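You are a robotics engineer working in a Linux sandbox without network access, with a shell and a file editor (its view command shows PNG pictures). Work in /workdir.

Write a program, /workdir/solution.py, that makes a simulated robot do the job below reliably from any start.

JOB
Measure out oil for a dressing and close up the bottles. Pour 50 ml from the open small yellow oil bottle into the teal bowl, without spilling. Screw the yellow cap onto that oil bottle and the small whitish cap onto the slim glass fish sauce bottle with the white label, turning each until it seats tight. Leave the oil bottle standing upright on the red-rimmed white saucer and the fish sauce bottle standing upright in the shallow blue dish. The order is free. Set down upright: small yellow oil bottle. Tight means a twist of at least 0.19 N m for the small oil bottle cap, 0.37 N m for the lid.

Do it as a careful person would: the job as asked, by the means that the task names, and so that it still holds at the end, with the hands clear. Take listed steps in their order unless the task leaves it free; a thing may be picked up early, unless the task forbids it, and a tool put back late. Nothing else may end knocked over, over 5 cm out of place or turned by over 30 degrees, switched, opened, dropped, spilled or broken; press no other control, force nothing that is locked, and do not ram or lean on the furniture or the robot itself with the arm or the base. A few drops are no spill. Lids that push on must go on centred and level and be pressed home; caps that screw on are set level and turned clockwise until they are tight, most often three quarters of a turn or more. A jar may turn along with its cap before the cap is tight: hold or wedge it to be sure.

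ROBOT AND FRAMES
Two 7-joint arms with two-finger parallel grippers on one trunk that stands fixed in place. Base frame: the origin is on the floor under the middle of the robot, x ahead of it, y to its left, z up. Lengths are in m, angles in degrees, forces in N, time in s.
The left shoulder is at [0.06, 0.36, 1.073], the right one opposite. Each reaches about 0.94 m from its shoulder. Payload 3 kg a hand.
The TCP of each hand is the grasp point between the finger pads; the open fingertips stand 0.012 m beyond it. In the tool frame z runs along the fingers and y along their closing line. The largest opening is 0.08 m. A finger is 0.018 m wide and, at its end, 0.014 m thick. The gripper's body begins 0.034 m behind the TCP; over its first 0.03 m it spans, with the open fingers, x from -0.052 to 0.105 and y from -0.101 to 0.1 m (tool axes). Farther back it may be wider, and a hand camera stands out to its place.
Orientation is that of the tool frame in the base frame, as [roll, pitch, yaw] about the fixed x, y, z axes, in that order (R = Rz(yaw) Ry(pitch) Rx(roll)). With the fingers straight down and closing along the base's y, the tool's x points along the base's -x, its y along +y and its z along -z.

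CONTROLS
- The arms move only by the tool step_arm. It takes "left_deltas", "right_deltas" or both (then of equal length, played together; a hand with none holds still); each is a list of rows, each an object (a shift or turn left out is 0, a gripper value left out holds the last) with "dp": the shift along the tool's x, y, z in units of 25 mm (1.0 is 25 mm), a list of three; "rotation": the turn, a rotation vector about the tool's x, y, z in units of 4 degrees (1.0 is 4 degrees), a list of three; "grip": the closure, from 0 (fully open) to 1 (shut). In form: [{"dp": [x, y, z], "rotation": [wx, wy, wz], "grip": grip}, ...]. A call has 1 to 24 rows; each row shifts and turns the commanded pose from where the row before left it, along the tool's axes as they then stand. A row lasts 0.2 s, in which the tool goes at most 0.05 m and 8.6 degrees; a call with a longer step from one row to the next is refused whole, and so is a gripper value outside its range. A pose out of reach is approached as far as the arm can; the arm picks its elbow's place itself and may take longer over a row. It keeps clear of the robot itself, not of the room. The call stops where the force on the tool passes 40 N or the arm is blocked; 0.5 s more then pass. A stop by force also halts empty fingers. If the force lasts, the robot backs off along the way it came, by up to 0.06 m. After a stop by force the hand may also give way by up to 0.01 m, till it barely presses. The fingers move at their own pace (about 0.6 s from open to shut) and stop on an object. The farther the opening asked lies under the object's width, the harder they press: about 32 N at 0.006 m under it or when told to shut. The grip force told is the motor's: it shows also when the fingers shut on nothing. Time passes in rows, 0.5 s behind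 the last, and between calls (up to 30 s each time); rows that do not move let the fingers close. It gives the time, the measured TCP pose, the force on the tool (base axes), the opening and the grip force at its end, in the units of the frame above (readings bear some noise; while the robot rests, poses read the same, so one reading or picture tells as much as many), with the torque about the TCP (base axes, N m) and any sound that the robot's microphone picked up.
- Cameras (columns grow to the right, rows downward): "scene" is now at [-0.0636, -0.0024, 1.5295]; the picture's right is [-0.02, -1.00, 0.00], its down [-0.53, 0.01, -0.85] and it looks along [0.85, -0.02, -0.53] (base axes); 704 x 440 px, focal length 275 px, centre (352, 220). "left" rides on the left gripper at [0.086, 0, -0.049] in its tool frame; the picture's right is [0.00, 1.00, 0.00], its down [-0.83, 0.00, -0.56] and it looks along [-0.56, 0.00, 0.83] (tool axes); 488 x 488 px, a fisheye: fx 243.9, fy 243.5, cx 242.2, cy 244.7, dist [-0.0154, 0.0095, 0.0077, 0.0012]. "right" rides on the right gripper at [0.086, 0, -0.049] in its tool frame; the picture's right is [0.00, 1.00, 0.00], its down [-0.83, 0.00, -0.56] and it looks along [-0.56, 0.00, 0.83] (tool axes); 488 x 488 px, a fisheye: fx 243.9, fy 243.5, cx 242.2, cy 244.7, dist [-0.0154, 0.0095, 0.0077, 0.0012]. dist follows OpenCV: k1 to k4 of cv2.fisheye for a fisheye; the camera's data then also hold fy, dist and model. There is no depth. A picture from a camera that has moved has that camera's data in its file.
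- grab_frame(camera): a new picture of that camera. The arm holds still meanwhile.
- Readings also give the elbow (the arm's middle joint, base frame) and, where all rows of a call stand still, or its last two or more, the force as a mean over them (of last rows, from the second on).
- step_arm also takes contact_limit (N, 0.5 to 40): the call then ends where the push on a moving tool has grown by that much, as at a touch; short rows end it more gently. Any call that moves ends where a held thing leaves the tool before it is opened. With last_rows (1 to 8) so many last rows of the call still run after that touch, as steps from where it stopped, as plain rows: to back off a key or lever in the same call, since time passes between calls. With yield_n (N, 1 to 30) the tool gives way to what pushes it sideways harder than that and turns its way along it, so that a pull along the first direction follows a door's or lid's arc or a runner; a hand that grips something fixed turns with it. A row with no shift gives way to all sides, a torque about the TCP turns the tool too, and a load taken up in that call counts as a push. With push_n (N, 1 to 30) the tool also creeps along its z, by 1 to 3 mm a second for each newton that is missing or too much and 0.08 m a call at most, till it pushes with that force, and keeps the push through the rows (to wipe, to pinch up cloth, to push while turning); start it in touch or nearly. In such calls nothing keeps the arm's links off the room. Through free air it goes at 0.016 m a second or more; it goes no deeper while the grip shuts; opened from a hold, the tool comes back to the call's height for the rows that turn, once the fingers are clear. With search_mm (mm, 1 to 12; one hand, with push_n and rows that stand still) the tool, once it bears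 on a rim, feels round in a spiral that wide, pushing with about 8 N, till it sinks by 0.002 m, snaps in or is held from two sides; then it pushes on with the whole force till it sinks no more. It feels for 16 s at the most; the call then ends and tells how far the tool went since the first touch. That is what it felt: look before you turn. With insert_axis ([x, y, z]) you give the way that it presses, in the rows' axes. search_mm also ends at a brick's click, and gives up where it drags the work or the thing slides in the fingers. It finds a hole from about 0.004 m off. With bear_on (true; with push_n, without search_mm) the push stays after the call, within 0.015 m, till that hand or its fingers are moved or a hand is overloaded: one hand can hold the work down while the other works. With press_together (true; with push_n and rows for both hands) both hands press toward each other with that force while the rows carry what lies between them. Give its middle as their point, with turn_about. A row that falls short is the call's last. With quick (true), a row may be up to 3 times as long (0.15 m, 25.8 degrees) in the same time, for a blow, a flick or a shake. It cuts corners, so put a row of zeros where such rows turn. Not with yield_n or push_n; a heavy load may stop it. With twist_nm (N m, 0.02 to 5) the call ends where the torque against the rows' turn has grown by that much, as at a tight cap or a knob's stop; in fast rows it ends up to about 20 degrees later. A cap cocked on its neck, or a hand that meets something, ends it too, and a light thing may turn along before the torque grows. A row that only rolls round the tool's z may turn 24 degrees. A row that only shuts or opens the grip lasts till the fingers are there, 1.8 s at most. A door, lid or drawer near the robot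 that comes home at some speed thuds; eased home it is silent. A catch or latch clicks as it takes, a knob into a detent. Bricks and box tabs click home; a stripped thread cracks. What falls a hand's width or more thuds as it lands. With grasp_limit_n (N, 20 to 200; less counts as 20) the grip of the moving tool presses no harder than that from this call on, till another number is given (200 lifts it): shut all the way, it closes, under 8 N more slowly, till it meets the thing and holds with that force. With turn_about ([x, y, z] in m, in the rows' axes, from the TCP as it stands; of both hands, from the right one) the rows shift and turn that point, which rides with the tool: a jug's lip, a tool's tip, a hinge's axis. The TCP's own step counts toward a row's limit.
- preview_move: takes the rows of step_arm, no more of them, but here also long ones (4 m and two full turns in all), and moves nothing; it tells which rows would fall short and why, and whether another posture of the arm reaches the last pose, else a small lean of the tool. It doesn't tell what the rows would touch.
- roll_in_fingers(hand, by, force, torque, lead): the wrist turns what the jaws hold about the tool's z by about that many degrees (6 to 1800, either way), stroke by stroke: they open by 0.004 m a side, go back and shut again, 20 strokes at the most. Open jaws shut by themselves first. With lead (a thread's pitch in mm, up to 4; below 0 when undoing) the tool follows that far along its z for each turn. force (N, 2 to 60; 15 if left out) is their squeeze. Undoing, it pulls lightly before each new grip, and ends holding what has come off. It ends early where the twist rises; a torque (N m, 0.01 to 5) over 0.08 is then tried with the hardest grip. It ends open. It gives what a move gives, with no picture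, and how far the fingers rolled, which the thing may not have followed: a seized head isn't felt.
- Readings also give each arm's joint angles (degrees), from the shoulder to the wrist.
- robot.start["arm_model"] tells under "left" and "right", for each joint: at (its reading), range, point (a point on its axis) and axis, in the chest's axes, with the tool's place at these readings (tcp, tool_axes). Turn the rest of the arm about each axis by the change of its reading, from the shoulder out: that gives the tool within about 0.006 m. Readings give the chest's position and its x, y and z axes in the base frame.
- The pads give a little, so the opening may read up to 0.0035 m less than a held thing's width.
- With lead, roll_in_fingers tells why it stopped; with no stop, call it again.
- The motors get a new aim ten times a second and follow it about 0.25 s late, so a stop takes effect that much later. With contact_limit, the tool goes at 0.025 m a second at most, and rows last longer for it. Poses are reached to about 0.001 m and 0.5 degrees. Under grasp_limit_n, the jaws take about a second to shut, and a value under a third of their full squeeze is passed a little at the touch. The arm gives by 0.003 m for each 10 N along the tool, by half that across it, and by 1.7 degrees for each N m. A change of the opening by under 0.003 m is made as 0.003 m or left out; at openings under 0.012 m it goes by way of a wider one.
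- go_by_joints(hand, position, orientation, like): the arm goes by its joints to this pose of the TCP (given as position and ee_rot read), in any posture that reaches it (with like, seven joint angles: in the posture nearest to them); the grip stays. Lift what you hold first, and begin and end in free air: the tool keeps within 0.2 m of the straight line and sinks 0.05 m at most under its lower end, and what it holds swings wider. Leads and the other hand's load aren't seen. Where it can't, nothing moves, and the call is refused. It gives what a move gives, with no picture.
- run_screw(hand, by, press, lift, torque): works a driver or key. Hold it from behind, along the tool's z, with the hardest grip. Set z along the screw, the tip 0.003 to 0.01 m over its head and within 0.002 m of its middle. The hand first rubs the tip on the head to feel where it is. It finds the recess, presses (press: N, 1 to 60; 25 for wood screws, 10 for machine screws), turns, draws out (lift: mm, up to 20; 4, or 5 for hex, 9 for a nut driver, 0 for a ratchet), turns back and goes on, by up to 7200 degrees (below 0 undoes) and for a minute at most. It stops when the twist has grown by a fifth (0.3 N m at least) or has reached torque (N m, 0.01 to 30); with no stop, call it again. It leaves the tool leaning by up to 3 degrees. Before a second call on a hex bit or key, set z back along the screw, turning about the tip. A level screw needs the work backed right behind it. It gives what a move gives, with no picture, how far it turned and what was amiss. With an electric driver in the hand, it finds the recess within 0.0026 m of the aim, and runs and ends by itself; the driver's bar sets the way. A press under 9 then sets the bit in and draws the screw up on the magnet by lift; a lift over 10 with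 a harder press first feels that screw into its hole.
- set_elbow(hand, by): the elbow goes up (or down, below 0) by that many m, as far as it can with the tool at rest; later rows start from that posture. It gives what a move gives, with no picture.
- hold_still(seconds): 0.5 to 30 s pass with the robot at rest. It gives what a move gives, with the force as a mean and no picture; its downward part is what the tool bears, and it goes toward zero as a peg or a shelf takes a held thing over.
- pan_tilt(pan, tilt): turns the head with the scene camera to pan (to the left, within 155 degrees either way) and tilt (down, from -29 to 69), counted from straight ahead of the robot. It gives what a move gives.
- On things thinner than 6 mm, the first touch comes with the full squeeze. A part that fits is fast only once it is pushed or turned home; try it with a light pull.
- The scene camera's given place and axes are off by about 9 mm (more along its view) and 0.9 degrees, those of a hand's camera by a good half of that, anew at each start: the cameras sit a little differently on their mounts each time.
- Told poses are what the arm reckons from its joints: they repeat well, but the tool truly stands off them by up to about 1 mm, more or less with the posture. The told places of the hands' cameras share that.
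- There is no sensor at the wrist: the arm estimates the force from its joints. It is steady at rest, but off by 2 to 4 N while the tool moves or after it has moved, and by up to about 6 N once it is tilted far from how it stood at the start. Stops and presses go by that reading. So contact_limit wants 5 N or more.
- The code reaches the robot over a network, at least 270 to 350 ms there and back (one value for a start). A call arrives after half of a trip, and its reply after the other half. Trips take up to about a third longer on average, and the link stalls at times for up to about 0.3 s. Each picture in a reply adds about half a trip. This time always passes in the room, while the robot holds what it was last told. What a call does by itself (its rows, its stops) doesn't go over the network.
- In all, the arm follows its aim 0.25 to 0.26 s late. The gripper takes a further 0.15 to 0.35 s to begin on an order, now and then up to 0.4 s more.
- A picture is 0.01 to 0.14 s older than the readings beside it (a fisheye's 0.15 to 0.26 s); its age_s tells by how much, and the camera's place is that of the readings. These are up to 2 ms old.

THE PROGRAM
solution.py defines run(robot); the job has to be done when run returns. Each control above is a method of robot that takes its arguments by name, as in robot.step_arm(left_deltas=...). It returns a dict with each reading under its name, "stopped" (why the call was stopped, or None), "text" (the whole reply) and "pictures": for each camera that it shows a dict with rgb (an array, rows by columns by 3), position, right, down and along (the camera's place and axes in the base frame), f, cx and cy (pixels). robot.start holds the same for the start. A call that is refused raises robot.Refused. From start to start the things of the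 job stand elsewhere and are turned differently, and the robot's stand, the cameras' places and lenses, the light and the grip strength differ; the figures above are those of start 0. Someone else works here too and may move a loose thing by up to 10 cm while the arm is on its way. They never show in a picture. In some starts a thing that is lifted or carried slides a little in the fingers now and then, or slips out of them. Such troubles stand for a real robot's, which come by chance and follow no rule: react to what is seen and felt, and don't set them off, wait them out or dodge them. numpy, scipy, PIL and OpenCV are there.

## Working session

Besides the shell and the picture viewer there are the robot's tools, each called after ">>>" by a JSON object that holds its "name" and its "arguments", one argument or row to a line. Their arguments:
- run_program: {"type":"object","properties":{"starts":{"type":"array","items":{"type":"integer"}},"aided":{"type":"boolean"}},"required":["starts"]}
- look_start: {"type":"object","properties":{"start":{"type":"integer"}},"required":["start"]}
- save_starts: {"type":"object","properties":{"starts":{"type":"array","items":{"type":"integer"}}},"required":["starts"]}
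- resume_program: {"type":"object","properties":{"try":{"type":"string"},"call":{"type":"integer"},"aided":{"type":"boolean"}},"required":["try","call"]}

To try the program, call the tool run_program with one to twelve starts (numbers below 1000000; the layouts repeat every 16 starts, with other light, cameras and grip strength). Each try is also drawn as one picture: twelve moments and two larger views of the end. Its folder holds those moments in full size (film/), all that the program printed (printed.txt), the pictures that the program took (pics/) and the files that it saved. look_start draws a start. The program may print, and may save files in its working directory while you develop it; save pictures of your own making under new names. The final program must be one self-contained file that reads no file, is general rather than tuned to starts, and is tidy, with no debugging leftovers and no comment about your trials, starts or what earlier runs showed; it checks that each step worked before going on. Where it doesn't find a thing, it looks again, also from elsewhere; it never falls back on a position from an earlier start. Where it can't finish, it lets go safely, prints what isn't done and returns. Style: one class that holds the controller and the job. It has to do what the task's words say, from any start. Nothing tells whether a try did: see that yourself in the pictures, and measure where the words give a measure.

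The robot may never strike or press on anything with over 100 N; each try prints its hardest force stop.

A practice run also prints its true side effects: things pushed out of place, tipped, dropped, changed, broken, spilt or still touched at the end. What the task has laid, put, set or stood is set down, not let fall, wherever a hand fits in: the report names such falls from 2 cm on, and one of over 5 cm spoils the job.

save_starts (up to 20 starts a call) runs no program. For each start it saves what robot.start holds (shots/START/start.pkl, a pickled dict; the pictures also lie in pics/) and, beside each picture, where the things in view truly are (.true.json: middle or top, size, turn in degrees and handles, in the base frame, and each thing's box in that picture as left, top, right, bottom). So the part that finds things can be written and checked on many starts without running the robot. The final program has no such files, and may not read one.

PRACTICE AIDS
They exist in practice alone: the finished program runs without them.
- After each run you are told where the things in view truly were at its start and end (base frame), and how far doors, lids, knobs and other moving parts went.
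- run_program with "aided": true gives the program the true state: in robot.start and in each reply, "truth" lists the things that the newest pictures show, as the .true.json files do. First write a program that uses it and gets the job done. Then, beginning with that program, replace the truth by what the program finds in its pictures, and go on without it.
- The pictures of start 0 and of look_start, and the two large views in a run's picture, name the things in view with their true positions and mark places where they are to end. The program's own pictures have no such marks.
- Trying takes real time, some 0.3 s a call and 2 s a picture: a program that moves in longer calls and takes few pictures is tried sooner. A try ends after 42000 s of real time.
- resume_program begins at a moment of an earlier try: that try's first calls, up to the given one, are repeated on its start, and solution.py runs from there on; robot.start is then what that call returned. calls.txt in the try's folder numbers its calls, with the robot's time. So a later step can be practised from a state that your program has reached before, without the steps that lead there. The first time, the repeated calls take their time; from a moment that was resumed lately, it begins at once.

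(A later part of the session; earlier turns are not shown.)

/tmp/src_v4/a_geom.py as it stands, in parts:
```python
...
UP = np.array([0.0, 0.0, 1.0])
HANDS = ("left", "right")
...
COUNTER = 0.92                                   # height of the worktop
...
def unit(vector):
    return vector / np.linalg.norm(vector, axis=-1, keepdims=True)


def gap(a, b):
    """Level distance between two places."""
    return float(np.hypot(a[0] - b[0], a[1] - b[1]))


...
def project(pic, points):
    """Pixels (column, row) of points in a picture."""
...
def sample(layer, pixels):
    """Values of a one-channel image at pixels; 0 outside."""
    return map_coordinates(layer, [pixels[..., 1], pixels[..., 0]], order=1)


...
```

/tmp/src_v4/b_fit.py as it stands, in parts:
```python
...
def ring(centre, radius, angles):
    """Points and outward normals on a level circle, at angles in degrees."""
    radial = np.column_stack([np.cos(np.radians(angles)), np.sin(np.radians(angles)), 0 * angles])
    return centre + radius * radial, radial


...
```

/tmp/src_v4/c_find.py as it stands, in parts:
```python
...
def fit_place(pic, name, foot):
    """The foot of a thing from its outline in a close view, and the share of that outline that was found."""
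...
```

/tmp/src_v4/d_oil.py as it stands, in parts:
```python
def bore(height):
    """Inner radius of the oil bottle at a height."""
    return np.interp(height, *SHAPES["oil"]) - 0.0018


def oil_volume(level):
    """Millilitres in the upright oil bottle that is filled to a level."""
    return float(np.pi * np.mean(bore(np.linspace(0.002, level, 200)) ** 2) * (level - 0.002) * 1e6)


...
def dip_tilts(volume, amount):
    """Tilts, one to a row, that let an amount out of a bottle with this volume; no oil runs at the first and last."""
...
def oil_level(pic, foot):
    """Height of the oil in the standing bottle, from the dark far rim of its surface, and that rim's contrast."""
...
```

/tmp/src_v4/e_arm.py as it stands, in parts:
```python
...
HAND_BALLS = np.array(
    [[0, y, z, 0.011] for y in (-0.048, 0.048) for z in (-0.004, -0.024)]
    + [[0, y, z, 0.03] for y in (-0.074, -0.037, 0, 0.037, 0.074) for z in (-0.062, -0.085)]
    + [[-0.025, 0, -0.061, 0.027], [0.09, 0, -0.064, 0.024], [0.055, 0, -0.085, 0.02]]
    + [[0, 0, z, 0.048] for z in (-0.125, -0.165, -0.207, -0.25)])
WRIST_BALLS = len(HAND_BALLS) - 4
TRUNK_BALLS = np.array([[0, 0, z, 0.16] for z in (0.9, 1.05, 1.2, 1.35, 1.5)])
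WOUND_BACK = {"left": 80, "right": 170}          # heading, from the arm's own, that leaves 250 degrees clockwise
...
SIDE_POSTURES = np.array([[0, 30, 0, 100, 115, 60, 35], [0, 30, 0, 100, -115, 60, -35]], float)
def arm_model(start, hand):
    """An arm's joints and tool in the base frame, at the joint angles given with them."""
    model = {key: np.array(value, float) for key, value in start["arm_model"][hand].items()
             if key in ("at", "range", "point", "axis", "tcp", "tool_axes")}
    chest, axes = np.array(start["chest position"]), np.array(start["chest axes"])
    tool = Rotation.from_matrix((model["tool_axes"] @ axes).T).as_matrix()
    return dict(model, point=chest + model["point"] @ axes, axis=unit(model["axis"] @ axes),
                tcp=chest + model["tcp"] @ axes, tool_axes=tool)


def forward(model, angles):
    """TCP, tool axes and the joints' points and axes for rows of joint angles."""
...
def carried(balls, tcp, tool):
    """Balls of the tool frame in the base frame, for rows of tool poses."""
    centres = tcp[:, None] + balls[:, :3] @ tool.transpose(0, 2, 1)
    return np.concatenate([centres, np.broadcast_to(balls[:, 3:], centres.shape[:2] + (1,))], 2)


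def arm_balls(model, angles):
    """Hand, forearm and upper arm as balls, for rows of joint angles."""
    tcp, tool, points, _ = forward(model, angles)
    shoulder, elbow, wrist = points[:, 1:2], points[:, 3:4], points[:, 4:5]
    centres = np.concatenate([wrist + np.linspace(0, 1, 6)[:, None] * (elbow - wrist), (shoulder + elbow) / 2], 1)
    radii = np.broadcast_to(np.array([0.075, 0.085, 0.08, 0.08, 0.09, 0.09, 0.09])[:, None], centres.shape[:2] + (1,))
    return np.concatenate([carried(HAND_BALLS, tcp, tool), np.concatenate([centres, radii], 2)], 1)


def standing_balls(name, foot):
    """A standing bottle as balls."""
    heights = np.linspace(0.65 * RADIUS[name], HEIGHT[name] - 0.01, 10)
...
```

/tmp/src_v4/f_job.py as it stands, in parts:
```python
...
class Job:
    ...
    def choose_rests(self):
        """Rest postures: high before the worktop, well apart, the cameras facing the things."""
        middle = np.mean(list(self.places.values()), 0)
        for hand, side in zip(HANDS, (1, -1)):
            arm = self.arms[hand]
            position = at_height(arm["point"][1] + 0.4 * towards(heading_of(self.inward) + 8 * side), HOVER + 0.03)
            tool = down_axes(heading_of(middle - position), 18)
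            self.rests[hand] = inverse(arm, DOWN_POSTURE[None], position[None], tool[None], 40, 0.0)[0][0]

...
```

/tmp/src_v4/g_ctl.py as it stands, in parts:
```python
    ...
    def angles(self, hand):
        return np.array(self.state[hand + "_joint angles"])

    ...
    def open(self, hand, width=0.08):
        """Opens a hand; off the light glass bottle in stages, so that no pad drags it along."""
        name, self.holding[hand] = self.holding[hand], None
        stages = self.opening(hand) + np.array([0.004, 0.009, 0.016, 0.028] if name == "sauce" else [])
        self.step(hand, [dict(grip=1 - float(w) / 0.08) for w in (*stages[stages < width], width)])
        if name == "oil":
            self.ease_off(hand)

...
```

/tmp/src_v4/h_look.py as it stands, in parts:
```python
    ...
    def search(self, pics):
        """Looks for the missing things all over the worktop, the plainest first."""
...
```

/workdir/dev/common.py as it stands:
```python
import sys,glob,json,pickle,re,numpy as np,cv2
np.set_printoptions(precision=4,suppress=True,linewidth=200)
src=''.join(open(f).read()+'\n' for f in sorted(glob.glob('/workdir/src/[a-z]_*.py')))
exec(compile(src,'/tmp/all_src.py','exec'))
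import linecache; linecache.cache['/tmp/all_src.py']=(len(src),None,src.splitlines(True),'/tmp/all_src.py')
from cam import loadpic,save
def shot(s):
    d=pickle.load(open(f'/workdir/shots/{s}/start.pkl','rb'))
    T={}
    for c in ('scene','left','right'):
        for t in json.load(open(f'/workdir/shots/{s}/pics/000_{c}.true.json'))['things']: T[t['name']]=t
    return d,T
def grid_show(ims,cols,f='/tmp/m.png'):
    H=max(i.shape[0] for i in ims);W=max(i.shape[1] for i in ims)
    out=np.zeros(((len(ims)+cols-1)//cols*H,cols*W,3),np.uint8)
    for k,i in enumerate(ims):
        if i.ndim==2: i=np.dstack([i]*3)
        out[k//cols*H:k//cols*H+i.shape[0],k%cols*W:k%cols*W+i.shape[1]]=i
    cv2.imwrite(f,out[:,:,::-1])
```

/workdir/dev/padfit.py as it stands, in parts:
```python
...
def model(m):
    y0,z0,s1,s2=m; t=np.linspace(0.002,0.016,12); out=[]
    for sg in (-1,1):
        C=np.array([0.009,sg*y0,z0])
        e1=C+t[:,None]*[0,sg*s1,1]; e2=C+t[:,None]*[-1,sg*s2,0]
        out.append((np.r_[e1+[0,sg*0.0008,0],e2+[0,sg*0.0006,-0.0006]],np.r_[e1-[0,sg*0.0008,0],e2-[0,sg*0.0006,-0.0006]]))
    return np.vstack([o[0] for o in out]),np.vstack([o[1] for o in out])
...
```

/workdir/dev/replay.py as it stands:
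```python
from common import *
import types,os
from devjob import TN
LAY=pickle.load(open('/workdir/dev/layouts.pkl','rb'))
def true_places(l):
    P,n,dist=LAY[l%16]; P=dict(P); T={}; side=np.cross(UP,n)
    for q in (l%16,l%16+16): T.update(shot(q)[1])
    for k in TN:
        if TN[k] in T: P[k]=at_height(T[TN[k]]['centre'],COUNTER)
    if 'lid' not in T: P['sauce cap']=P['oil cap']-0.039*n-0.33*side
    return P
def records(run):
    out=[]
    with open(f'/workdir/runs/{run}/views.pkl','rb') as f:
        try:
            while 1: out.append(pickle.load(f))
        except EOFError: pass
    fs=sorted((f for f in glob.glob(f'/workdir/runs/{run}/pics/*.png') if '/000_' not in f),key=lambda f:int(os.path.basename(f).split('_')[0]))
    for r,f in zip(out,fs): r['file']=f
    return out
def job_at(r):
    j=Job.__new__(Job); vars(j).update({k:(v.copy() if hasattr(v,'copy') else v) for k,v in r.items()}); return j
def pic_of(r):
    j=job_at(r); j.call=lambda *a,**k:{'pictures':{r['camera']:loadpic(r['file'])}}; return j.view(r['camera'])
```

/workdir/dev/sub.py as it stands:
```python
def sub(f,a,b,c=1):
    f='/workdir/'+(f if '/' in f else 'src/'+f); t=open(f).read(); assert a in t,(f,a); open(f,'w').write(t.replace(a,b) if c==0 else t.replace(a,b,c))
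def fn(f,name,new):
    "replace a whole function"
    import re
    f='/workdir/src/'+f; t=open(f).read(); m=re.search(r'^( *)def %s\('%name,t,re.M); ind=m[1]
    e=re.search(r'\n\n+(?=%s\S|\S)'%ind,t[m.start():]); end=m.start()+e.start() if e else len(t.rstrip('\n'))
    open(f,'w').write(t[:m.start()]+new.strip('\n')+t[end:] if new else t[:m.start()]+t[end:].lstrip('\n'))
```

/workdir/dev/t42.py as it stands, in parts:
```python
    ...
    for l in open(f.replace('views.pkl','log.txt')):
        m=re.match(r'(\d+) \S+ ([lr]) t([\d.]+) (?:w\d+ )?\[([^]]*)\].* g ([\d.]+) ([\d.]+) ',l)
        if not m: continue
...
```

View /workdir/runs/040_start319/film.png

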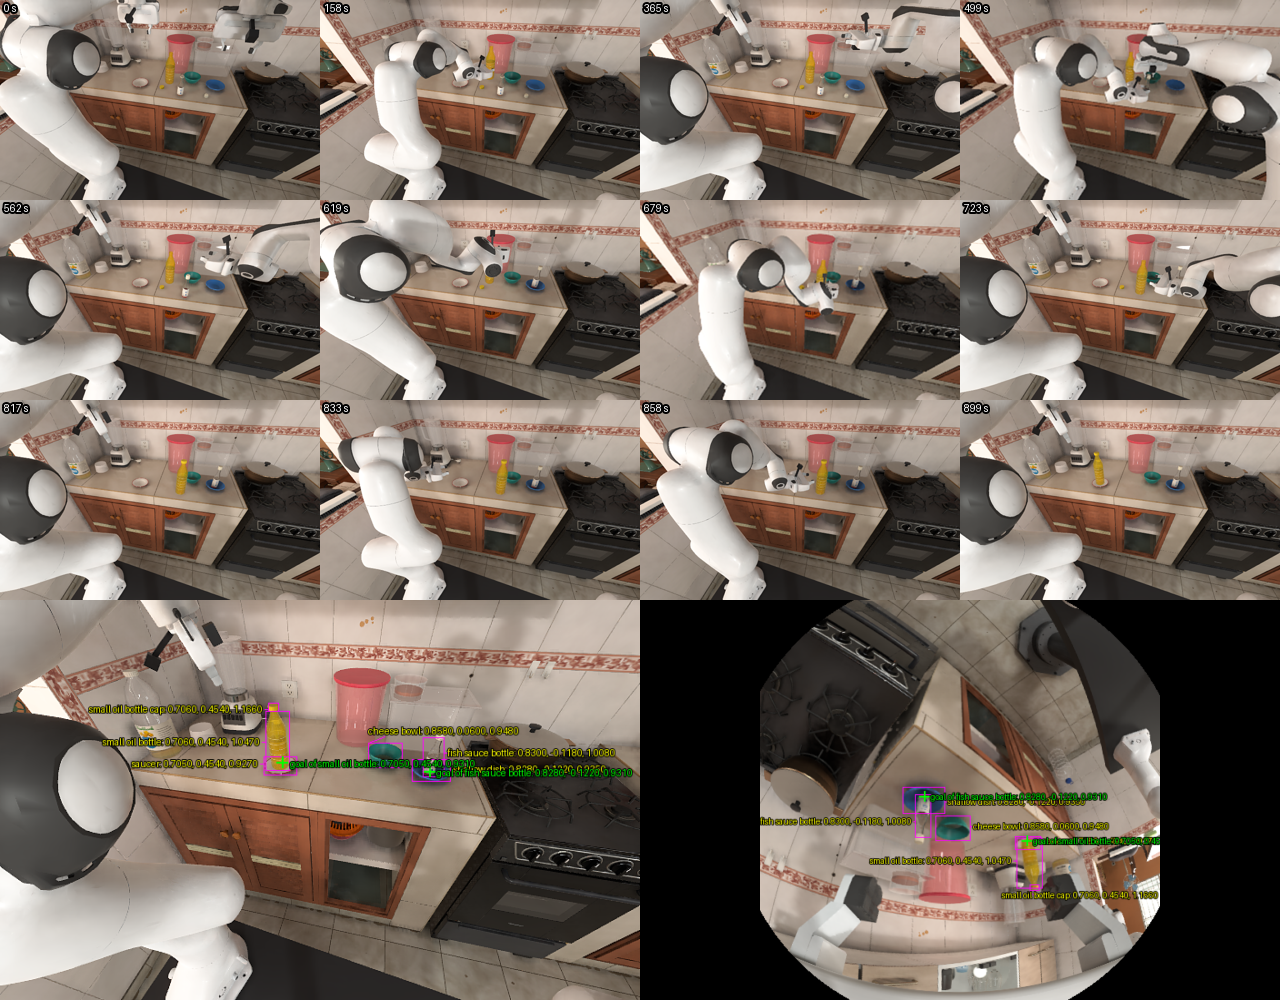

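```bash
cd /workdir/dev; cat > g3.py <<'E'
from replay import *
import random
random.seed(3)
ims=[]
for run in ('040_start319','040_start318','040_start313'):
    R=[r for r in records(run) if r['camera']=='scene' and r['ways_out']]
    for r in random.sample(R,2):
        j=job_at(r); pic=pic_of(r); im=cv2.resize(cv2.imread(r['file'])[:,:,::-1],None,fx=1.4,fy=1.4).copy()
        for h in HANDS:
            q=j.angles(h)[None]; tcp,tool,pts,ax=forward(j.arms[h],q)
            def draw(b,col):
                for c in b:
                    d=(c[:3]-pic['position'])@pic['along']
                    if d>0.2:
                        uv=project(pic,c[None,:3])[0]*1.4; cv2.circle(im,(int(uv[0]),int(uv[1])),int(1.4*pic['f']*c[3]/d),col,1)
            draw(arm_balls(j.arms[h],q)[0][WRIST_BALLS:],(255,0,0))
            draw([np.r_[pts[0,4]-0.085*ax[0,5],0.05]],(0,255,0))
        ims.append(im)
grid_show(ims,2)
E
python g3.py; sed -n 1,75p ../src/a_geom.py
```

```text
import warnings
from collections import Counter
from functools import partial

import cv2
import numpy as np
from scipy.ndimage import map_coordinates
from scipy.optimize import least_squares, minimize
from scipy.spatial.distance import cdist
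from scipy.spatial.transform import Rotation

UP = np.array([0.0, 0.0, 1.0])
HANDS = ("left", "right")
OTHER = {"left": "right", "right": "left"}
COUNTER = 0.92                                   # height of the worktop
CAMERA_AT = np.array([0.086, 0.0, -0.049])       # hand camera, tool frame
CAMERA_AXES = np.array([[0.0, 1.0, 0.0], [-0.8269, 0.0, -0.5623], [-0.5623, 0.0, 0.8269]])

# Outlines of the things: heights and the radii at these heights.
SHAPES = {
    "oil": ([0, 0.005, 0.17, 0.22, 0.246], [0.031, 0.0355, 0.0355, 0.0137, 0.0137]),
    "sauce": ([0, 0.08, 0.095, 0.12, 0.135, 0.168], [0.021, 0.021, 0.019, 0.0124, 0.0113, 0.0113]),
    "oil cap": ([0, 0.015], [0.0177, 0.0177]),
    "sauce cap": ([0, 0.018], [0.014, 0.0138]),
    "bowl": ([0, 0.025, 0.056], [0.035, 0.053, 0.0635]),
    "saucer": ([0, 0.015], [0.04, 0.065]),
    "dish": ([0, 0.03], [0.045, 0.066]),
}
GLASS_EDGE = ([0, 0.08, 0.095, 0.118, 0.135], [0.0215, 0.0212, 0.0185, 0.011, 0.0099])   # as the sauce bottle looks
HEIGHT = {name: shape[0][-1] for name, shape in SHAPES.items()}
RADIUS = {name: max(shape[1]) for name, shape in SHAPES.items()}
TITLE = {name: name for name in SHAPES} | {"oil": "oil bottle", "sauce": "fish sauce bottle"}
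CAP = {"oil": "oil cap", "sauce": "sauce cap"}
STAND = {"oil": "saucer", "sauce": "dish"}
CARRY_AT = {"oil": 0.09, "sauce": 0.13}          # heights at which the bottles are gripped
HOLD_AT = {"oil": 0.11, "sauce": 0.066}
LIFT = {"oil": 0.04, "sauce": 0.05}
GRIP_FORCE = {"oil": 28, "sauce": 32, "oil cap": 36, "sauce cap": 200}
SHUT_TO = {"oil": 0.0565}                        # so the grip slackens before it can crush the thin plastic
DISH_BOTTOM = 0.004                              # a bottle stands so much higher on the saucer or in the dish
COLLAR = 0.0135                                  # radius of the band round the fish sauce bottle's neck
CAP_GRIP = 0.014                                 # height of the TCP over a gripped cap's rim
SEATED = 0.011                                   # how far a cap sinks over its bottle's mouth
TIGHT = {"oil": 0.19, "sauce": 0.37}             # twists at which the caps are tight
WANTED = 50.0                                    # millilitres of oil
LOOK_AT = 0.14                                   # height of level fingers while their camera looks at a thing
STAND_OFF = 0.09                                 # from a bottle's axis to the TCP before a side grip
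FREE_DEPTH = 0.32                                # tubs and boxes stand farther back on the worktop
HOVER = COUNTER + 0.39                           # the hands change their posture at this height


# ---------------------------------------------------------------- geometry

def turn(vector):
    """Rotation matrix of a rotation vector in degrees."""
    return Rotation.from_rotvec(vector, degrees=True).as_matrix()


def turn_between(a, b):
    """Rotation vector in degrees that leads from axes a to axes b, in a's axes."""
    return Rotation.from_matrix(a.T @ b).as_rotvec(degrees=True)


def towards(heading):
    """Level unit vector of a heading in degrees."""
    return np.array([np.cos(np.radians(heading)), np.sin(np.radians(heading)), 0.0])


def heading_of(vector):
    return float(np.degrees(np.arctan2(vector[1], vector[0])))


def unit(vector):
    return vector / np.linalg.norm(vector, axis=-1, keepdims=True)
```

View /tmp/m.png

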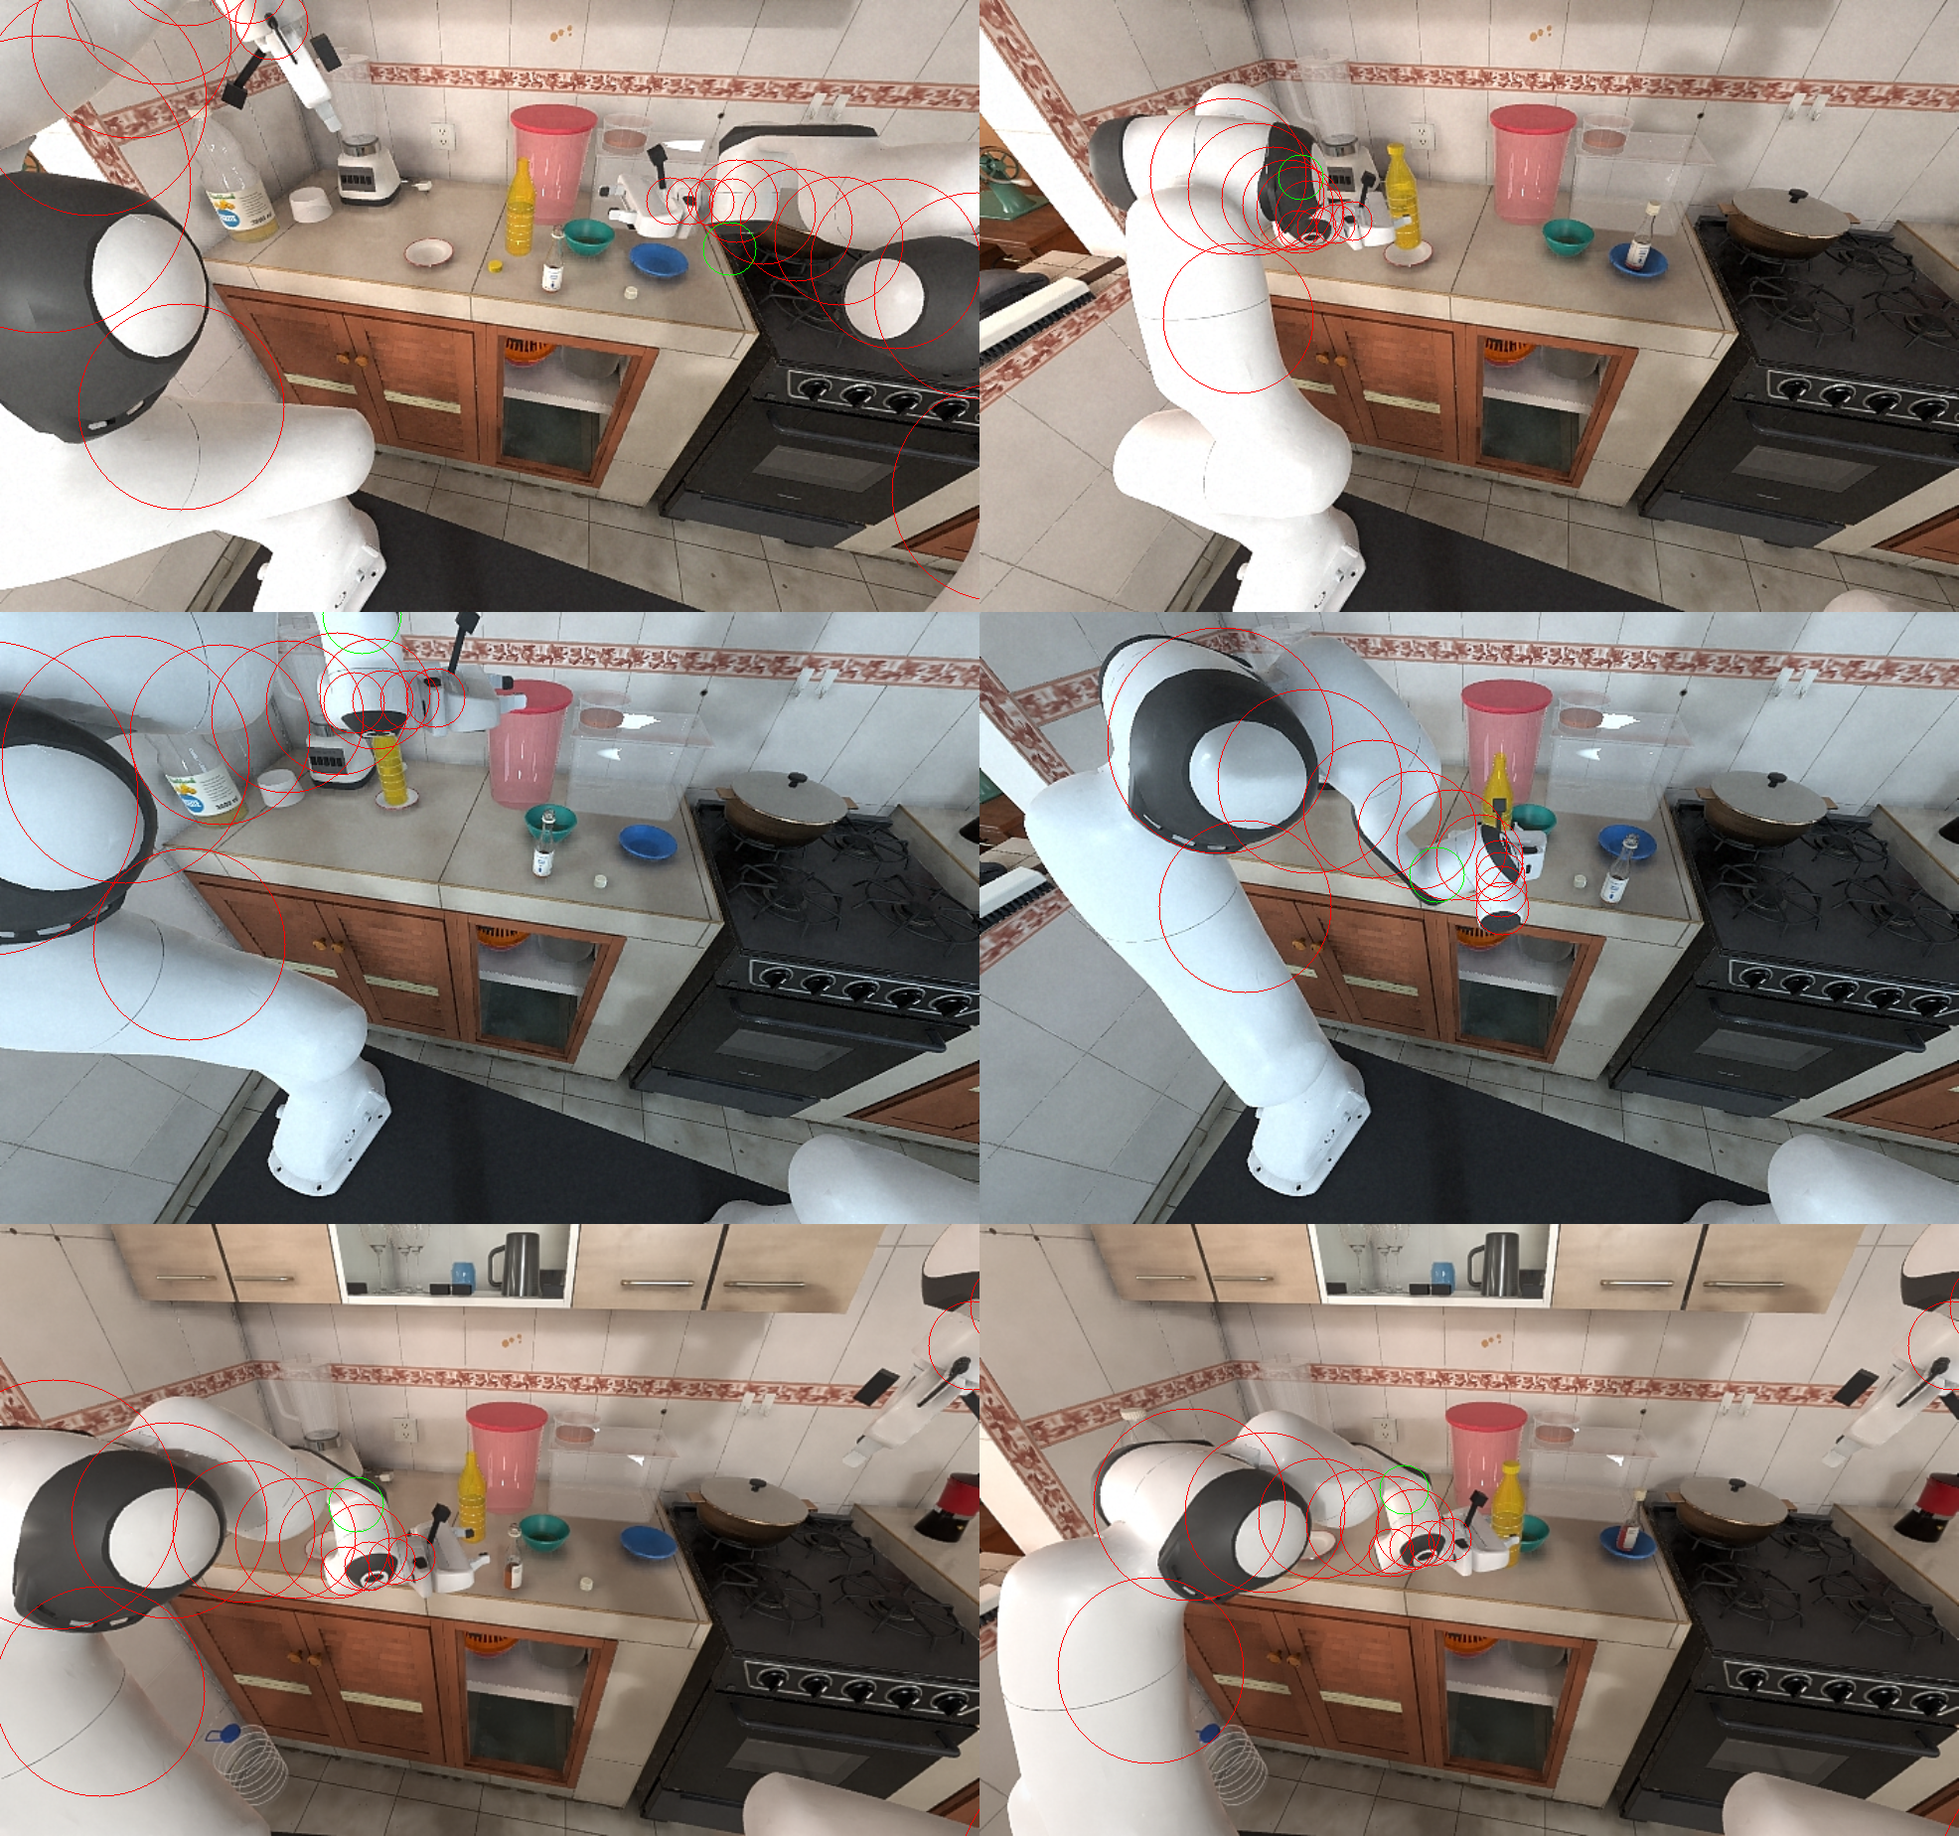

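```bash
cd /workdir/dev; cat t15.py par.sh; cat > g4.py <<'E'
from replay import *
r=records('040_start319')[5]; j=job_at(r)
for h in HANDS:
  for q in (j.rests[h],SIDE_POSTURES[0],SIDE_POSTURES[1]):
    tcp,tool,pts,ax=forward(j.arms[h],q[None]); z=tool[0][:,2]; x=tcp[0]-pts[0,4]; x=x-(x@z)*z
    print(h,np.linalg.norm(x).round(3),(np.cross(unit(x),z)@ax[0,5]).round(2),(unit(pts[0,3]-pts[0,4])@ax[0,4]).round(2))
E
python g4.py
```

```text
from common import *
import time,types
LAY=pickle.load(open('/workdir/dev/layouts.pkl','rb'))
def mkjob(l):
    d,T=shot(l%16); P,n,dist=LAY[l%16]; side=np.cross(UP,n); P={k:v.copy() for k,v in P.items()}
    u0=P['oil cap']@side
    P['sauce cap']=(dist+0.067)*n+(u0-0.33)*side+COUNTER*UP
    if l>=16:
        r=np.random.default_rng(l); k=list(SHAPES)[r.integers(7)]; p0=P[k]
        while 1:
            P[k]=p0+r.uniform(.04,.1)*towards(r.uniform(0,360))
            if all(gap(P[a],P[k])>RADIUS[a]+RADIUS[k]+0.02 for a in P if a!=k) and RADIUS[k]<P[k]@n-dist<max(0.3-RADIUS[k],p0@n-dist) and P[k]@side>u0-0.57+RADIUS[k]: break
    j=Job(types.SimpleNamespace(start=d)); j.places=P; j.inward=n; j.edge=dist; j.missing=set(); j.choose_rests(); j.what=k if l>=16 else ''; return j
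def play(j,stop=99):
    line=''
    for k in range(min(stop,14)):
        if not j.to_do: break
        try: p=j.next_step()
        except RuntimeError: line+=' FAIL '+str([a+b for a,b in j.to_do]); break
        f=p['step'].__name__; name=p['name']; n=''.join(w[0] for w in name.split()); r=' %s %.2f'%(p['hand'][0],p['rating'])
        if f=='pour': line+='|pour'+r; j.to_do.remove(('pour',name))
        elif f=='cap': line+=f"|cap {n}"+r; j.to_do.remove(('cap',name)); del j.places[CAP[name]]; j.caps_on.add(name)
        else:
            line+=f"|{'put' if p.get('onto') else 'MV'} {n}"+r; j.places[name]=p['target']
            if p.get('onto'): j.to_do.remove(('stand',name)); j.places[name]=p['target']+.004*UP
            elif name in CAP and ('stand',name) not in j.to_do: j.to_do.append(('stand',name))
    return line.replace('0.','.')
if __name__=='__main__':
  for l in map(int,sys.argv[1:]):
    j=mkjob(l); t0=time.time(); print(l,j.what+play(j),'%.0fs'%(time.time()-t0),flush=True)
#!/bin/bash
# par.sh script args... : two processes
s=$1; shift; a=(); b=(); i=0; for x in "$@"; do if ((i%2)); then b+=($x); else a+=($x); fi; ((i++)); done
export OMP_NUM_THREADS=1 OPENBLAS_NUM_THREADS=1
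python $s "${a[@]}" > /tmp/a.txt 2>&1 & python $s "${b[@]}" > /tmp/b.txt 2>&1; wait; cat /tmp/a.txt /tmp/b.txt
left 0.088 1.0 0.98
left 0.088 1.0 0.98
left 0.088 1.0 0.98
right 0.088 1.0 -0.98
right 0.088 1.0 -0.98
right 0.088 1.0 -0.98
```

```bash
cd /workdir/dev; cat > g5.py <<'E'
from common import *
for f in sorted(glob.glob('../runs/0[124][019]_start*/log.txt')):
    if not re.search('019|021|040',f): continue
    L=open(f).read().split('\n'); G=[i for i,l in enumerate(L) if l.startswith('GAUGE')]
    for a,b in zip(G,G[1:]):
        v0=float(L[a].split()[1]); v1=float(L[b].split()[1]); m=float(L[b].split()[4])
        lies=[i for i in range(a,b) if 'LIE' in L[i]]
        if len(lies)!=4 or any('Trouble' in l or 'blocked' in l for l in L[a:b]): continue
        st=[i for i in range(a,b) if ' step_ ' in L[i]]
        k=next(i for i in st if i>lies[-1]); p=max(i for i in st if i<lies[-1]); n=min(i for i in st if i>k)
        t=lambda i:float(re.search(r' t([\d.]+)',L[i])[1]); q=lambda i:np.array(eval(re.search(r'q (\[.*?\])',L[i])[1]))
        ax=lambda i:np.array(re.findall(r'\[(.*?)\]',L[i])[1].split(),float)
        T=dip_tilts(v0,m)
        print(f[8:-8].replace('_start',' '),'%.0f want %4.1f got %4.1f %+5.1f'%(v0,m,v0-v1,v0-v1-m),'rows',len(T)-1,'extra %.1f'%(t(k)-t(p)-0.2*(len(T)-1)),'q5,6',q(p)[4:6],q(k)[4:6],'lie',np.degrees(ax(lies[-1])-ax(lies[0]))[1:].round(1),L[lies[-1]][-4:]) if m>4 else 0
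E
python g5.py
```

```text
Traceback (most recent call last):
  File "/workdir/dev/g5.py", line 6, in <module>
    v0=float(L[a].split()[1]); v1=float(L[b].split()[1]); m=float(L[b].split()[4])
                                                            ~~~~~^^^^^^^^^^^^^^^^^
ValueError: could not convert string to float: 'gain'
```

```bash
cd /workdir/dev; sed -i "s/'019|021|040'/'021|040'/" g5.py; python g5.py; cat > x.py <<'E'
from sub import *
fn('e_arm.py','arm_balls','''
def arm_balls(model, angles):
    """Hand, forearm and upper arm as balls, for rows of joint angles."""
    tcp, tool, points, axes = forward(model, angles)
    shoulder, elbow, wrist = points[:, 1:2], points[:, 3:4], points[:, 4:5]
    centres = np.concatenate([wrist + np.linspace(0, 1, 6)[:, None] * (elbow - wrist), (shoulder + elbow) / 2], 1)
    radii = np.broadcast_to(np.array([0.075, 0.08, 0.08, 0.08, 0.09, 0.09, 0.09])[:, None], centres.shape[:2] + (1,))
    forearm = model["side"] * np.stack([axes[:, 4], -axes[:, 5], np.cross(axes[:, 5], axes[:, 4])], 2)
    return np.concatenate([carried(HAND_BALLS, tcp, tool), carried(HOUSING_BALLS, wrist[:, 0], forearm),
                           np.concatenate([centres, radii], 2)], 1)
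''')
sub('e_arm.py','TRUNK_BALLS =','''# The wrist's housing stands out to one side of the forearm: toward the elbow, sideways, 0, radius.
HOUSING_BALLS = np.array([[0, 0.085, 0, 0.05], [0.07, 0.085, 0, 0.042], [0.14, 0.065, 0, 0.05]])
TRUNK_BALLS =''')
sub('e_arm.py','tool_axes=tool)','tool_axes=tool, side=SIDE[hand])')
sub('a_geom.py','COUNTER = 0.92','SIDE = {"left": 1, "right": -1}\nCOUNTER = 0.92')
sub('f_job.py','''        for hand, side in zip(HANDS, (1, -1)):
            arm = self.arms[hand]
''','''        for hand, arm in self.arms.items():
''')
sub('f_job.py','8 * side)','8 * SIDE[hand])')
E
./par.sh t15.py $(seq 0 15) | sort -n > /tmp/before.txt; python x.py; ./par.sh t15.py $(seq 0 15) | sort -n > /tmp/after.txt; paste -d'\n' /tmp/before.txt /tmp/after.txt
```

```text
021 203 625 want 33.5 got 39.8  +6.3 rows 19 extra 2.6 q5,6 [-66  57] [-66  54] lie [-1.4 -1.3] 0.90
021 203 586 want  8.0 got  9.0  +1.0 rows 11 extra 2.5 q5,6 [-65  52] [-66  54] lie [0.2 0.2] 0.84
021 205 484 want 33.5 got 42.8  +9.3 rows 17 extra 2.8 q5,6 [58 34] [58 33] lie [-2.6 -2.3] 0.75
021 205 441 want  6.0 got  6.0  -0.0 rows 11 extra 2.7 q5,6 [54 32] [56 32] lie [-2.  -2.8] 0.75
021 208 592 want 33.5 got 36.2  +2.7 rows 18 extra 2.9 q5,6 [54 19] [53 19] lie [-2.2 -2.8] 0.66
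021 208 556 want 10.4 got 11.6  +1.2 rows 11 extra 2.9 q5,6 [48 17] [48 17] lie [-1.3 -1.5] 0.76
021 211 548 want 33.5 got 39.9  +6.4 rows 17 extra 2.8 q5,6 [-53  57] [-52  57] lie [ 1.9 -0.8] 0.78
021 211 508 want  8.0 got  8.7  +0.7 rows 11 extra 2.7 q5,6 [-51  58] [-52  57] lie [ 0.1 -0.7] 0.84
021 215 442 want 33.5 got 34.2  +0.7 rows 17 extra 2.6 q5,6 [-50  54] [-51  53] lie [ 0.4 -0.6] 0.91
021 215 408 want 11.6 got  8.6  -3.0 rows 11 extra 2.6 q5,6 [-49  55] [-50  54] lie [ 0.3 -0.4] 0.83
021 215 399 want  6.0 got  5.7  -0.3 rows 11 extra 2.6 q5,6 [-49  55] [-51  54] lie [-0.4 -1.4] 0.77
021 216 622 want 33.5 got 34.2  +0.7 rows 19 extra 2.4 q5,6 [-52  61] [-51  61] lie [-0.2 -0.5] 0.94
021 216 588 want 11.6 got 12.3  +0.7 rows 11 extra 2.5 q5,6 [-50  62] [-50  62] lie [-0.1 -0.1] 0.89
021 217 602 want 33.5 got 29.4  -4.1 rows 18 extra 2.8 q5,6 [51 15] [49 15] lie [ 0.1 -0.1] 0.65
021 217 573 want 14.6 got 14.4  -0.2 rows 12 extra 2.8 q5,6 [45 14] [46 14] lie [-0.5 -0.6] 0.58
021 217 558 want  5.0 got  8.0  +3.0 rows 11 extra 2.9 q5,6 [42 14] [45 13] lie [-0.5 -0. ] 0.58
021 218 629 want 33.5 got 28.2  -5.3 rows 19 extra 2.7 q5,6 [-87  34] [-84  36] lie [0.2 0.5] 0.88
021 218 600 want 15.4 got 15.7  +0.3 rows 12 extra 2.6 q5,6 [-84  36] [-84  37] lie [0.1 1.2] 0.87
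021 218 585 want  4.9 got  7.1  +2.2 rows 11 extra 2.7 q5,6 [-84  37] [-84  36] lie [0.1 1.3] 0.87
021 219 464 want 33.5 got 27.3  -6.2 rows 17 extra 2.8 q5,6 [-65  48] [-65  47] lie [-0.6 -0.7] 0.76
021 219 436 want 16.0 got 16.5  +0.5 rows 12 extra 2.7 q5,6 [-65  47] [-65  48] lie [-0.1 -0.6] 0.71
021 219 420 want  5.0 got  5.3  +0.3 rows 11 extra 2.9 q5,6 [-64  45] [-64  47] lie [ 1.  -1.8] 0.82
021 5 503 want 33.5 got 31.8  -1.7 rows 17 extra 2.6 q5,6 [-47  77] [-47  76] lie [-1.  -0.7] 0.90
021 5 471 want 13.1 got 13.7  +0.6 rows 11 extra 2.4 q5,6 [-46  77] [-46  77] lie [-1.1 -0.9] 0.87
040 310 470 want 33.5 got 30.8  -2.7 rows 17 extra 2.7 q5,6 [44 19] [44 18] lie [0.9 0.1] 0.85
040 310 440 want 13.7 got 13.5  -0.2 rows 11 extra 2.7 q5,6 [45 19] [45 19] lie [1.  0.4] 0.87
040 310 426 want  4.4 got  3.3  -1.1 rows 11 extra 2.7 q5,6 [39 18] [41 18] lie [ 0.7 -0.6] 0.75
040 311 616 want 33.5 got 37.4  +3.9 rows 18 extra 2.9 q5,6 [-57  49] [-55  49] lie [ 0.  -0.6] 0.91
040 311 579 want  9.6 got 11.0  +1.4 rows 11 extra 2.9 q5,6 [-55  50] [-55  50] lie [ 0.2 -0.6] 0.82
040 312 522 want 33.5 got 35.9  +2.4 rows 17 extra 2.8 q5,6 [-47  64] [-47  63] lie [0.2 0.1] 0.88
040 312 486 want 10.5 got 13.3  +2.8 rows 11 extra 2.7 q5,6 [-46  65] [-47  64] lie [ 0.9 -0.2] 0.91
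040 313 457 want 33.5 got 34.9  +1.4 rows 17 extra 2.7 q5,6 [43 16] [44 16] lie [1.7 0.9] 0.83
040 313 422 want 11.2 got 11.8  +0.6 rows 11 extra 2.9 q5,6 [38 15] [38 14] lie [1.5 0.5] 0.82
040 314 524 want 33.5 got 34.0  +0.5 rows 17 extra 2.9 q5,6 [-80  38] [-81  37] lie [ 0.8 -0.6] 0.80
040 314 490 want 11.8 got 13.6  +1.8 rows 11 extra 2.8 q5,6 [-80  39] [-80  38] lie [0.3 0.4] 0.71
040 315 582 want 33.5 got 35.6  +2.1 rows 17 extra 2.8 q5,6 [-65  52] [-65  52] lie [-0.9  0.6] 0.91
040 315 547 want 10.8 got 17.4  +6.6 rows 11 extra 2.9 q5,6 [-65  50] [-65  51] lie [-0.9  0.7] 0.90
040 316 512 want 33.5 got 41.4  +7.9 rows 17 extra 3.0 q5,6 [49 12] [48 13] lie [ 3.8 -1.7] 0.61
040 316 471 want  7.0 got  7.2  +0.2 rows 11 extra 3.1 q5,6 [42 11] [45 12] lie [ 0.  -0.8] 0.73
040 317 514 want 33.5 got 36.8  +3.3 rows 17 extra 2.6 q5,6 [58 32] [58 32] lie [-3.7 -3.9] 0.72
040 317 477 want 10.0 got 10.5  +0.5 rows 11 extra 2.6 q5,6 [56 30] [56 31] lie [-3.  -3.3] 0.76
040 318 460 want 33.5 got 34.6  +1.1 rows 17 extra 2.5 q5,6 [-50  51] [-50  50] lie [0.3 0.1] 0.78
040 318 425 want 11.4 got 21.0  +9.6 rows 11 extra 2.4 q5,6 [-50  52] [-50  51] lie [1.  0.2] 0.78
040 319 489 want 33.0 got 36.7  +3.7 rows 17 extra 2.7 q5,6 [32 14] [33 13] lie [-0.4 -0.3] 0.86
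040 319 453 want  9.5 got  9.2  -0.3 rows 11 extra 2.9 q5,6 [30 14] [31 14] lie [-0.6  0.2] 0.88
040 320 582 want 33.5 got 32.2  -1.3 rows 17 extra 2.6 q5,6 [54 20] [52 21] lie [-1.3 -0.1] 0.62
040 320 550 want 12.9 got 13.7  +0.8 rows 11 extra 2.6 q5,6 [50 19] [49 20] lie [-3.6 -2.6] 0.60
040 321 503 want 33.5 got 36.5  +3.0 rows 17 extra 2.6 q5,6 [51 26] [50 26] lie [-0.4 -1.3] 0.91
040 321 466 want 10.2 got 13.1  +2.9 rows 11 extra 2.4 q5,6 [47 25] [48 24] lie [-0.1 -1.2] 0.74
0 |pour l 1.24|MV o l 1.07|cap o l 1.07|put o l .77|MV s r .80|cap s r .80|put s l 1.60 12s
0 |pour l 1.24|MV o l 1.10|cap o l 1.10|put o l .77|MV s r .80|cap s r .80|put s l 1.60 13s
1 |pour l 1.50|cap s r .82|put s r 1.60|MV o l 1.10|cap o l 1.10|put o l .77 6s
1 |pour l 1.50|cap s r .82|put s r 1.60|MV o l 1.04|cap o l 1.04|put o l .77 5s
2 |pour l .97|MV s l .79|cap s r .79|put s r 1.47|MV o l .97|cap o l 1.08|put o l .77 10s
2 |pour l .97|MV s l .79|cap s r .79|put s r 1.47|MV o l .97|cap o l 1.08|put o l .77 10s
3 |pour l 1.60|MV o l 1.10|cap o l 1.10|put o l .77|MV s r 1.10|cap s r 1.10|put s r 1.60 6s
3 |pour l 1.60|MV o l 1.10|cap o l 1.10|put o l .77|MV s r 1.10|cap s r 1.10|put s r 1.60 6s
4 |MV s l 1.09|cap s r 1.09|pour l .72|put s r 1.60|MV o l 1.10|cap o l 1.10|put o l .77 11s
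4 |MV s l 1.09|cap s r 1.09|pour l .72|put s r 1.60|MV o l 1.10|cap o l 1.10|put o l .77 12s
5 |pour l 1.51|MV o l .58|cap o l .58|put o l .77|MV s l 1.03|cap s r 1.03|put s r 1.34 13s
5 |pour l 1.51|MV o l .58|cap o l .58|put o l .77|MV s l 1.03|cap s r 1.03|put s r 1.34 13s
6 |pour l .71|cap s r 1.00|put s r 1.60|MV o l 1.10|cap o l 1.10|put o l .77 8s
6 |pour l .71|cap s r 1.00|put s r 1.60|MV o l 1.10|cap o l 1.10|put o l .77 9s
7 |pour l 1.18|cap o l .87|put o l .77|MV s r 1.10|cap s r 1.10|put s r 1.30 6s
7 |pour l 1.18|cap o l .87|put o l .77|MV s r 1.10|cap s r 1.10|put s r 1.30 7s
8 |pour l 1.43|MV o l .59|cap o l .59|put o l .77|MV s l 1.10|cap s r 1.10|put s r 1.25 20s
8 |pour l 1.43|MV o l .59|cap o l .59|put o l .77|MV s l 1.10|cap s r 1.10|put s r 1.25 21s
9 |pour l .98|MV s l 1.10|cap s r 1.10|put s r 1.14|MV o l 1.10|cap o l 1.10|put o l .77 16s
9 |pour l .98|MV s l 1.10|cap s r 1.10|put s r 1.14|MV o l 1.10|cap o l 1.10|put o l .77 18s
10 |pour l .76|MV s l .79|MV o l .79|cap o l .79|MV s l .77|put o l .77|MV sc l .89|MV s l .89|cap s l .89|put s l 1.60 42s
10 |pour l .76|MV s l .79|MV o l .79|cap o l .79|MV s l .68|put o l .68|MV sc l .89|MV s l .89|cap s l .89|put s l 1.60 46s
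11 |pour l .61|MV o l .61|cap o l .75|MV s l .56|MV sc l .56|MV s l .69|cap s l .69|MV s l .91|MV o l 1.00|put s l 1.10|put o l .19 48s
11 |pour l .61|MV o l .61|cap o l .75|MV s l .56|MV sc l .56|MV s l .69|cap s l .69|MV s l .91|MV o l 1.00|put s l 1.10|put o l .19 53s
12 |pour l .97|MV o l .92|cap o l .92|put o l .72|MV s r 1.07|cap s r 1.07|put s r 1.60 6s
12 |pour l .97|MV o l .92|cap o l .92|put o l .72|MV s r 1.07|cap s r 1.07|put s r 1.60 7s
13 |pour l .90|MV oc l .98|MV o l .98|cap o l 1.06|put o l .77|MV s r .64|MV sc r .64|cap s r .90|put s r 1.46 83s
13 |pour l .90|MV oc l .98|MV o l .98|cap o l 1.06|put o l .77|MV s r .64|MV sc r .64|cap s r .90|put s r 1.46 92s
14 |pour l .93|cap o l .61|put o l .77|MV s l 1.09|cap s r 1.09|put s r 1.60 8s
14 |pour l .93|cap o l .61|put o l .77|MV s l 1.09|cap s r 1.09|put s r 1.60 10s
15 |pour l .74|MV s r .80|cap s r .80|put s r 1.60|MV o l 1.10|cap o l 1.10|put o l .77 6s
15 |MV s r .80|cap s r .80|put s r 1.60|pour l 1.27|MV o l 1.10|cap o l 1.10|put o l .77 6s
```

```bash
cd /workdir/dev; cat > g1.py <<'E'
from replay import *
ims=[]
for run in sys.argv[1:]:
  for r in [r for r in records(run) if 'gauge' in r['stack']]:
    pic=pic_of(r); foot,sh=fit_place(pic,'oil',r['places']['oil']); foot,sh=fit_place(pic,'oil',foot); lv,c=oil_level(pic,foot)
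    print(run,foot,'%.2f level %.4f c %.2f vol %.1f cam z %.4f dist %.4f'%(sh,lv,c,oil_volume(lv),pic['position'][2]-COUNTER,gap(pic['position'],foot)))
    im=cv2.resize(cv2.imread(r['file'])[80:300,110:380,::-1],None,fx=2.4,fy=2.4,interpolation=cv2.INTER_CUBIC).copy()
    P=ring(foot+lv*UP,bore(lv),np.arange(0,360,20))[0]
    for u,v in (project(pic,P)-[110,80]+.5)*2.4-.5: cv2.circle(im,(int(round(u)),int(round(v))),1,(255,0,0),-1)
    ims.append(im)
grid_show(ims,3)
E
python g1.py 040_start318 040_start315
```

```text
Traceback (most recent call last):
  File "/workdir/dev/g1.py", line 5, in <module>
    pic=pic_of(r); foot,sh=fit_place(pic,'oil',r['places']['oil']); foot,sh=fit_place(pic,'oil',foot); lv,c=oil_level(pic,foot)
  File "/workdir/dev/replay.py", line 24, in pic_of
    j=job_at(r); j.call=lambda *a,**k:{'pictures':{r['camera']:loadpic(r['file'])}}; return j.view(r['camera'])
                                                                                            ~~~~~~^^^^^^^^^^^^^
  File "/tmp/all_src.py", line 1161, in view
    balls = arm_balls(self.arms[hand], self.angles(hand)[None])[0]
            ~~~~~~~~~^^^^^^^^^^^^^^^^^^^^^^^^^^^^^^^^^^^^^^^^^^
  File "/tmp/all_src.py", line 637, in arm_balls
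    forearm = model["side"] * np.stack([axes[:, 4], -axes[:, 5], np.cross(axes[:, 5], axes[:, 4])], 2)
              ~~~~~^^^^^^^^
KeyError: 'side'
```

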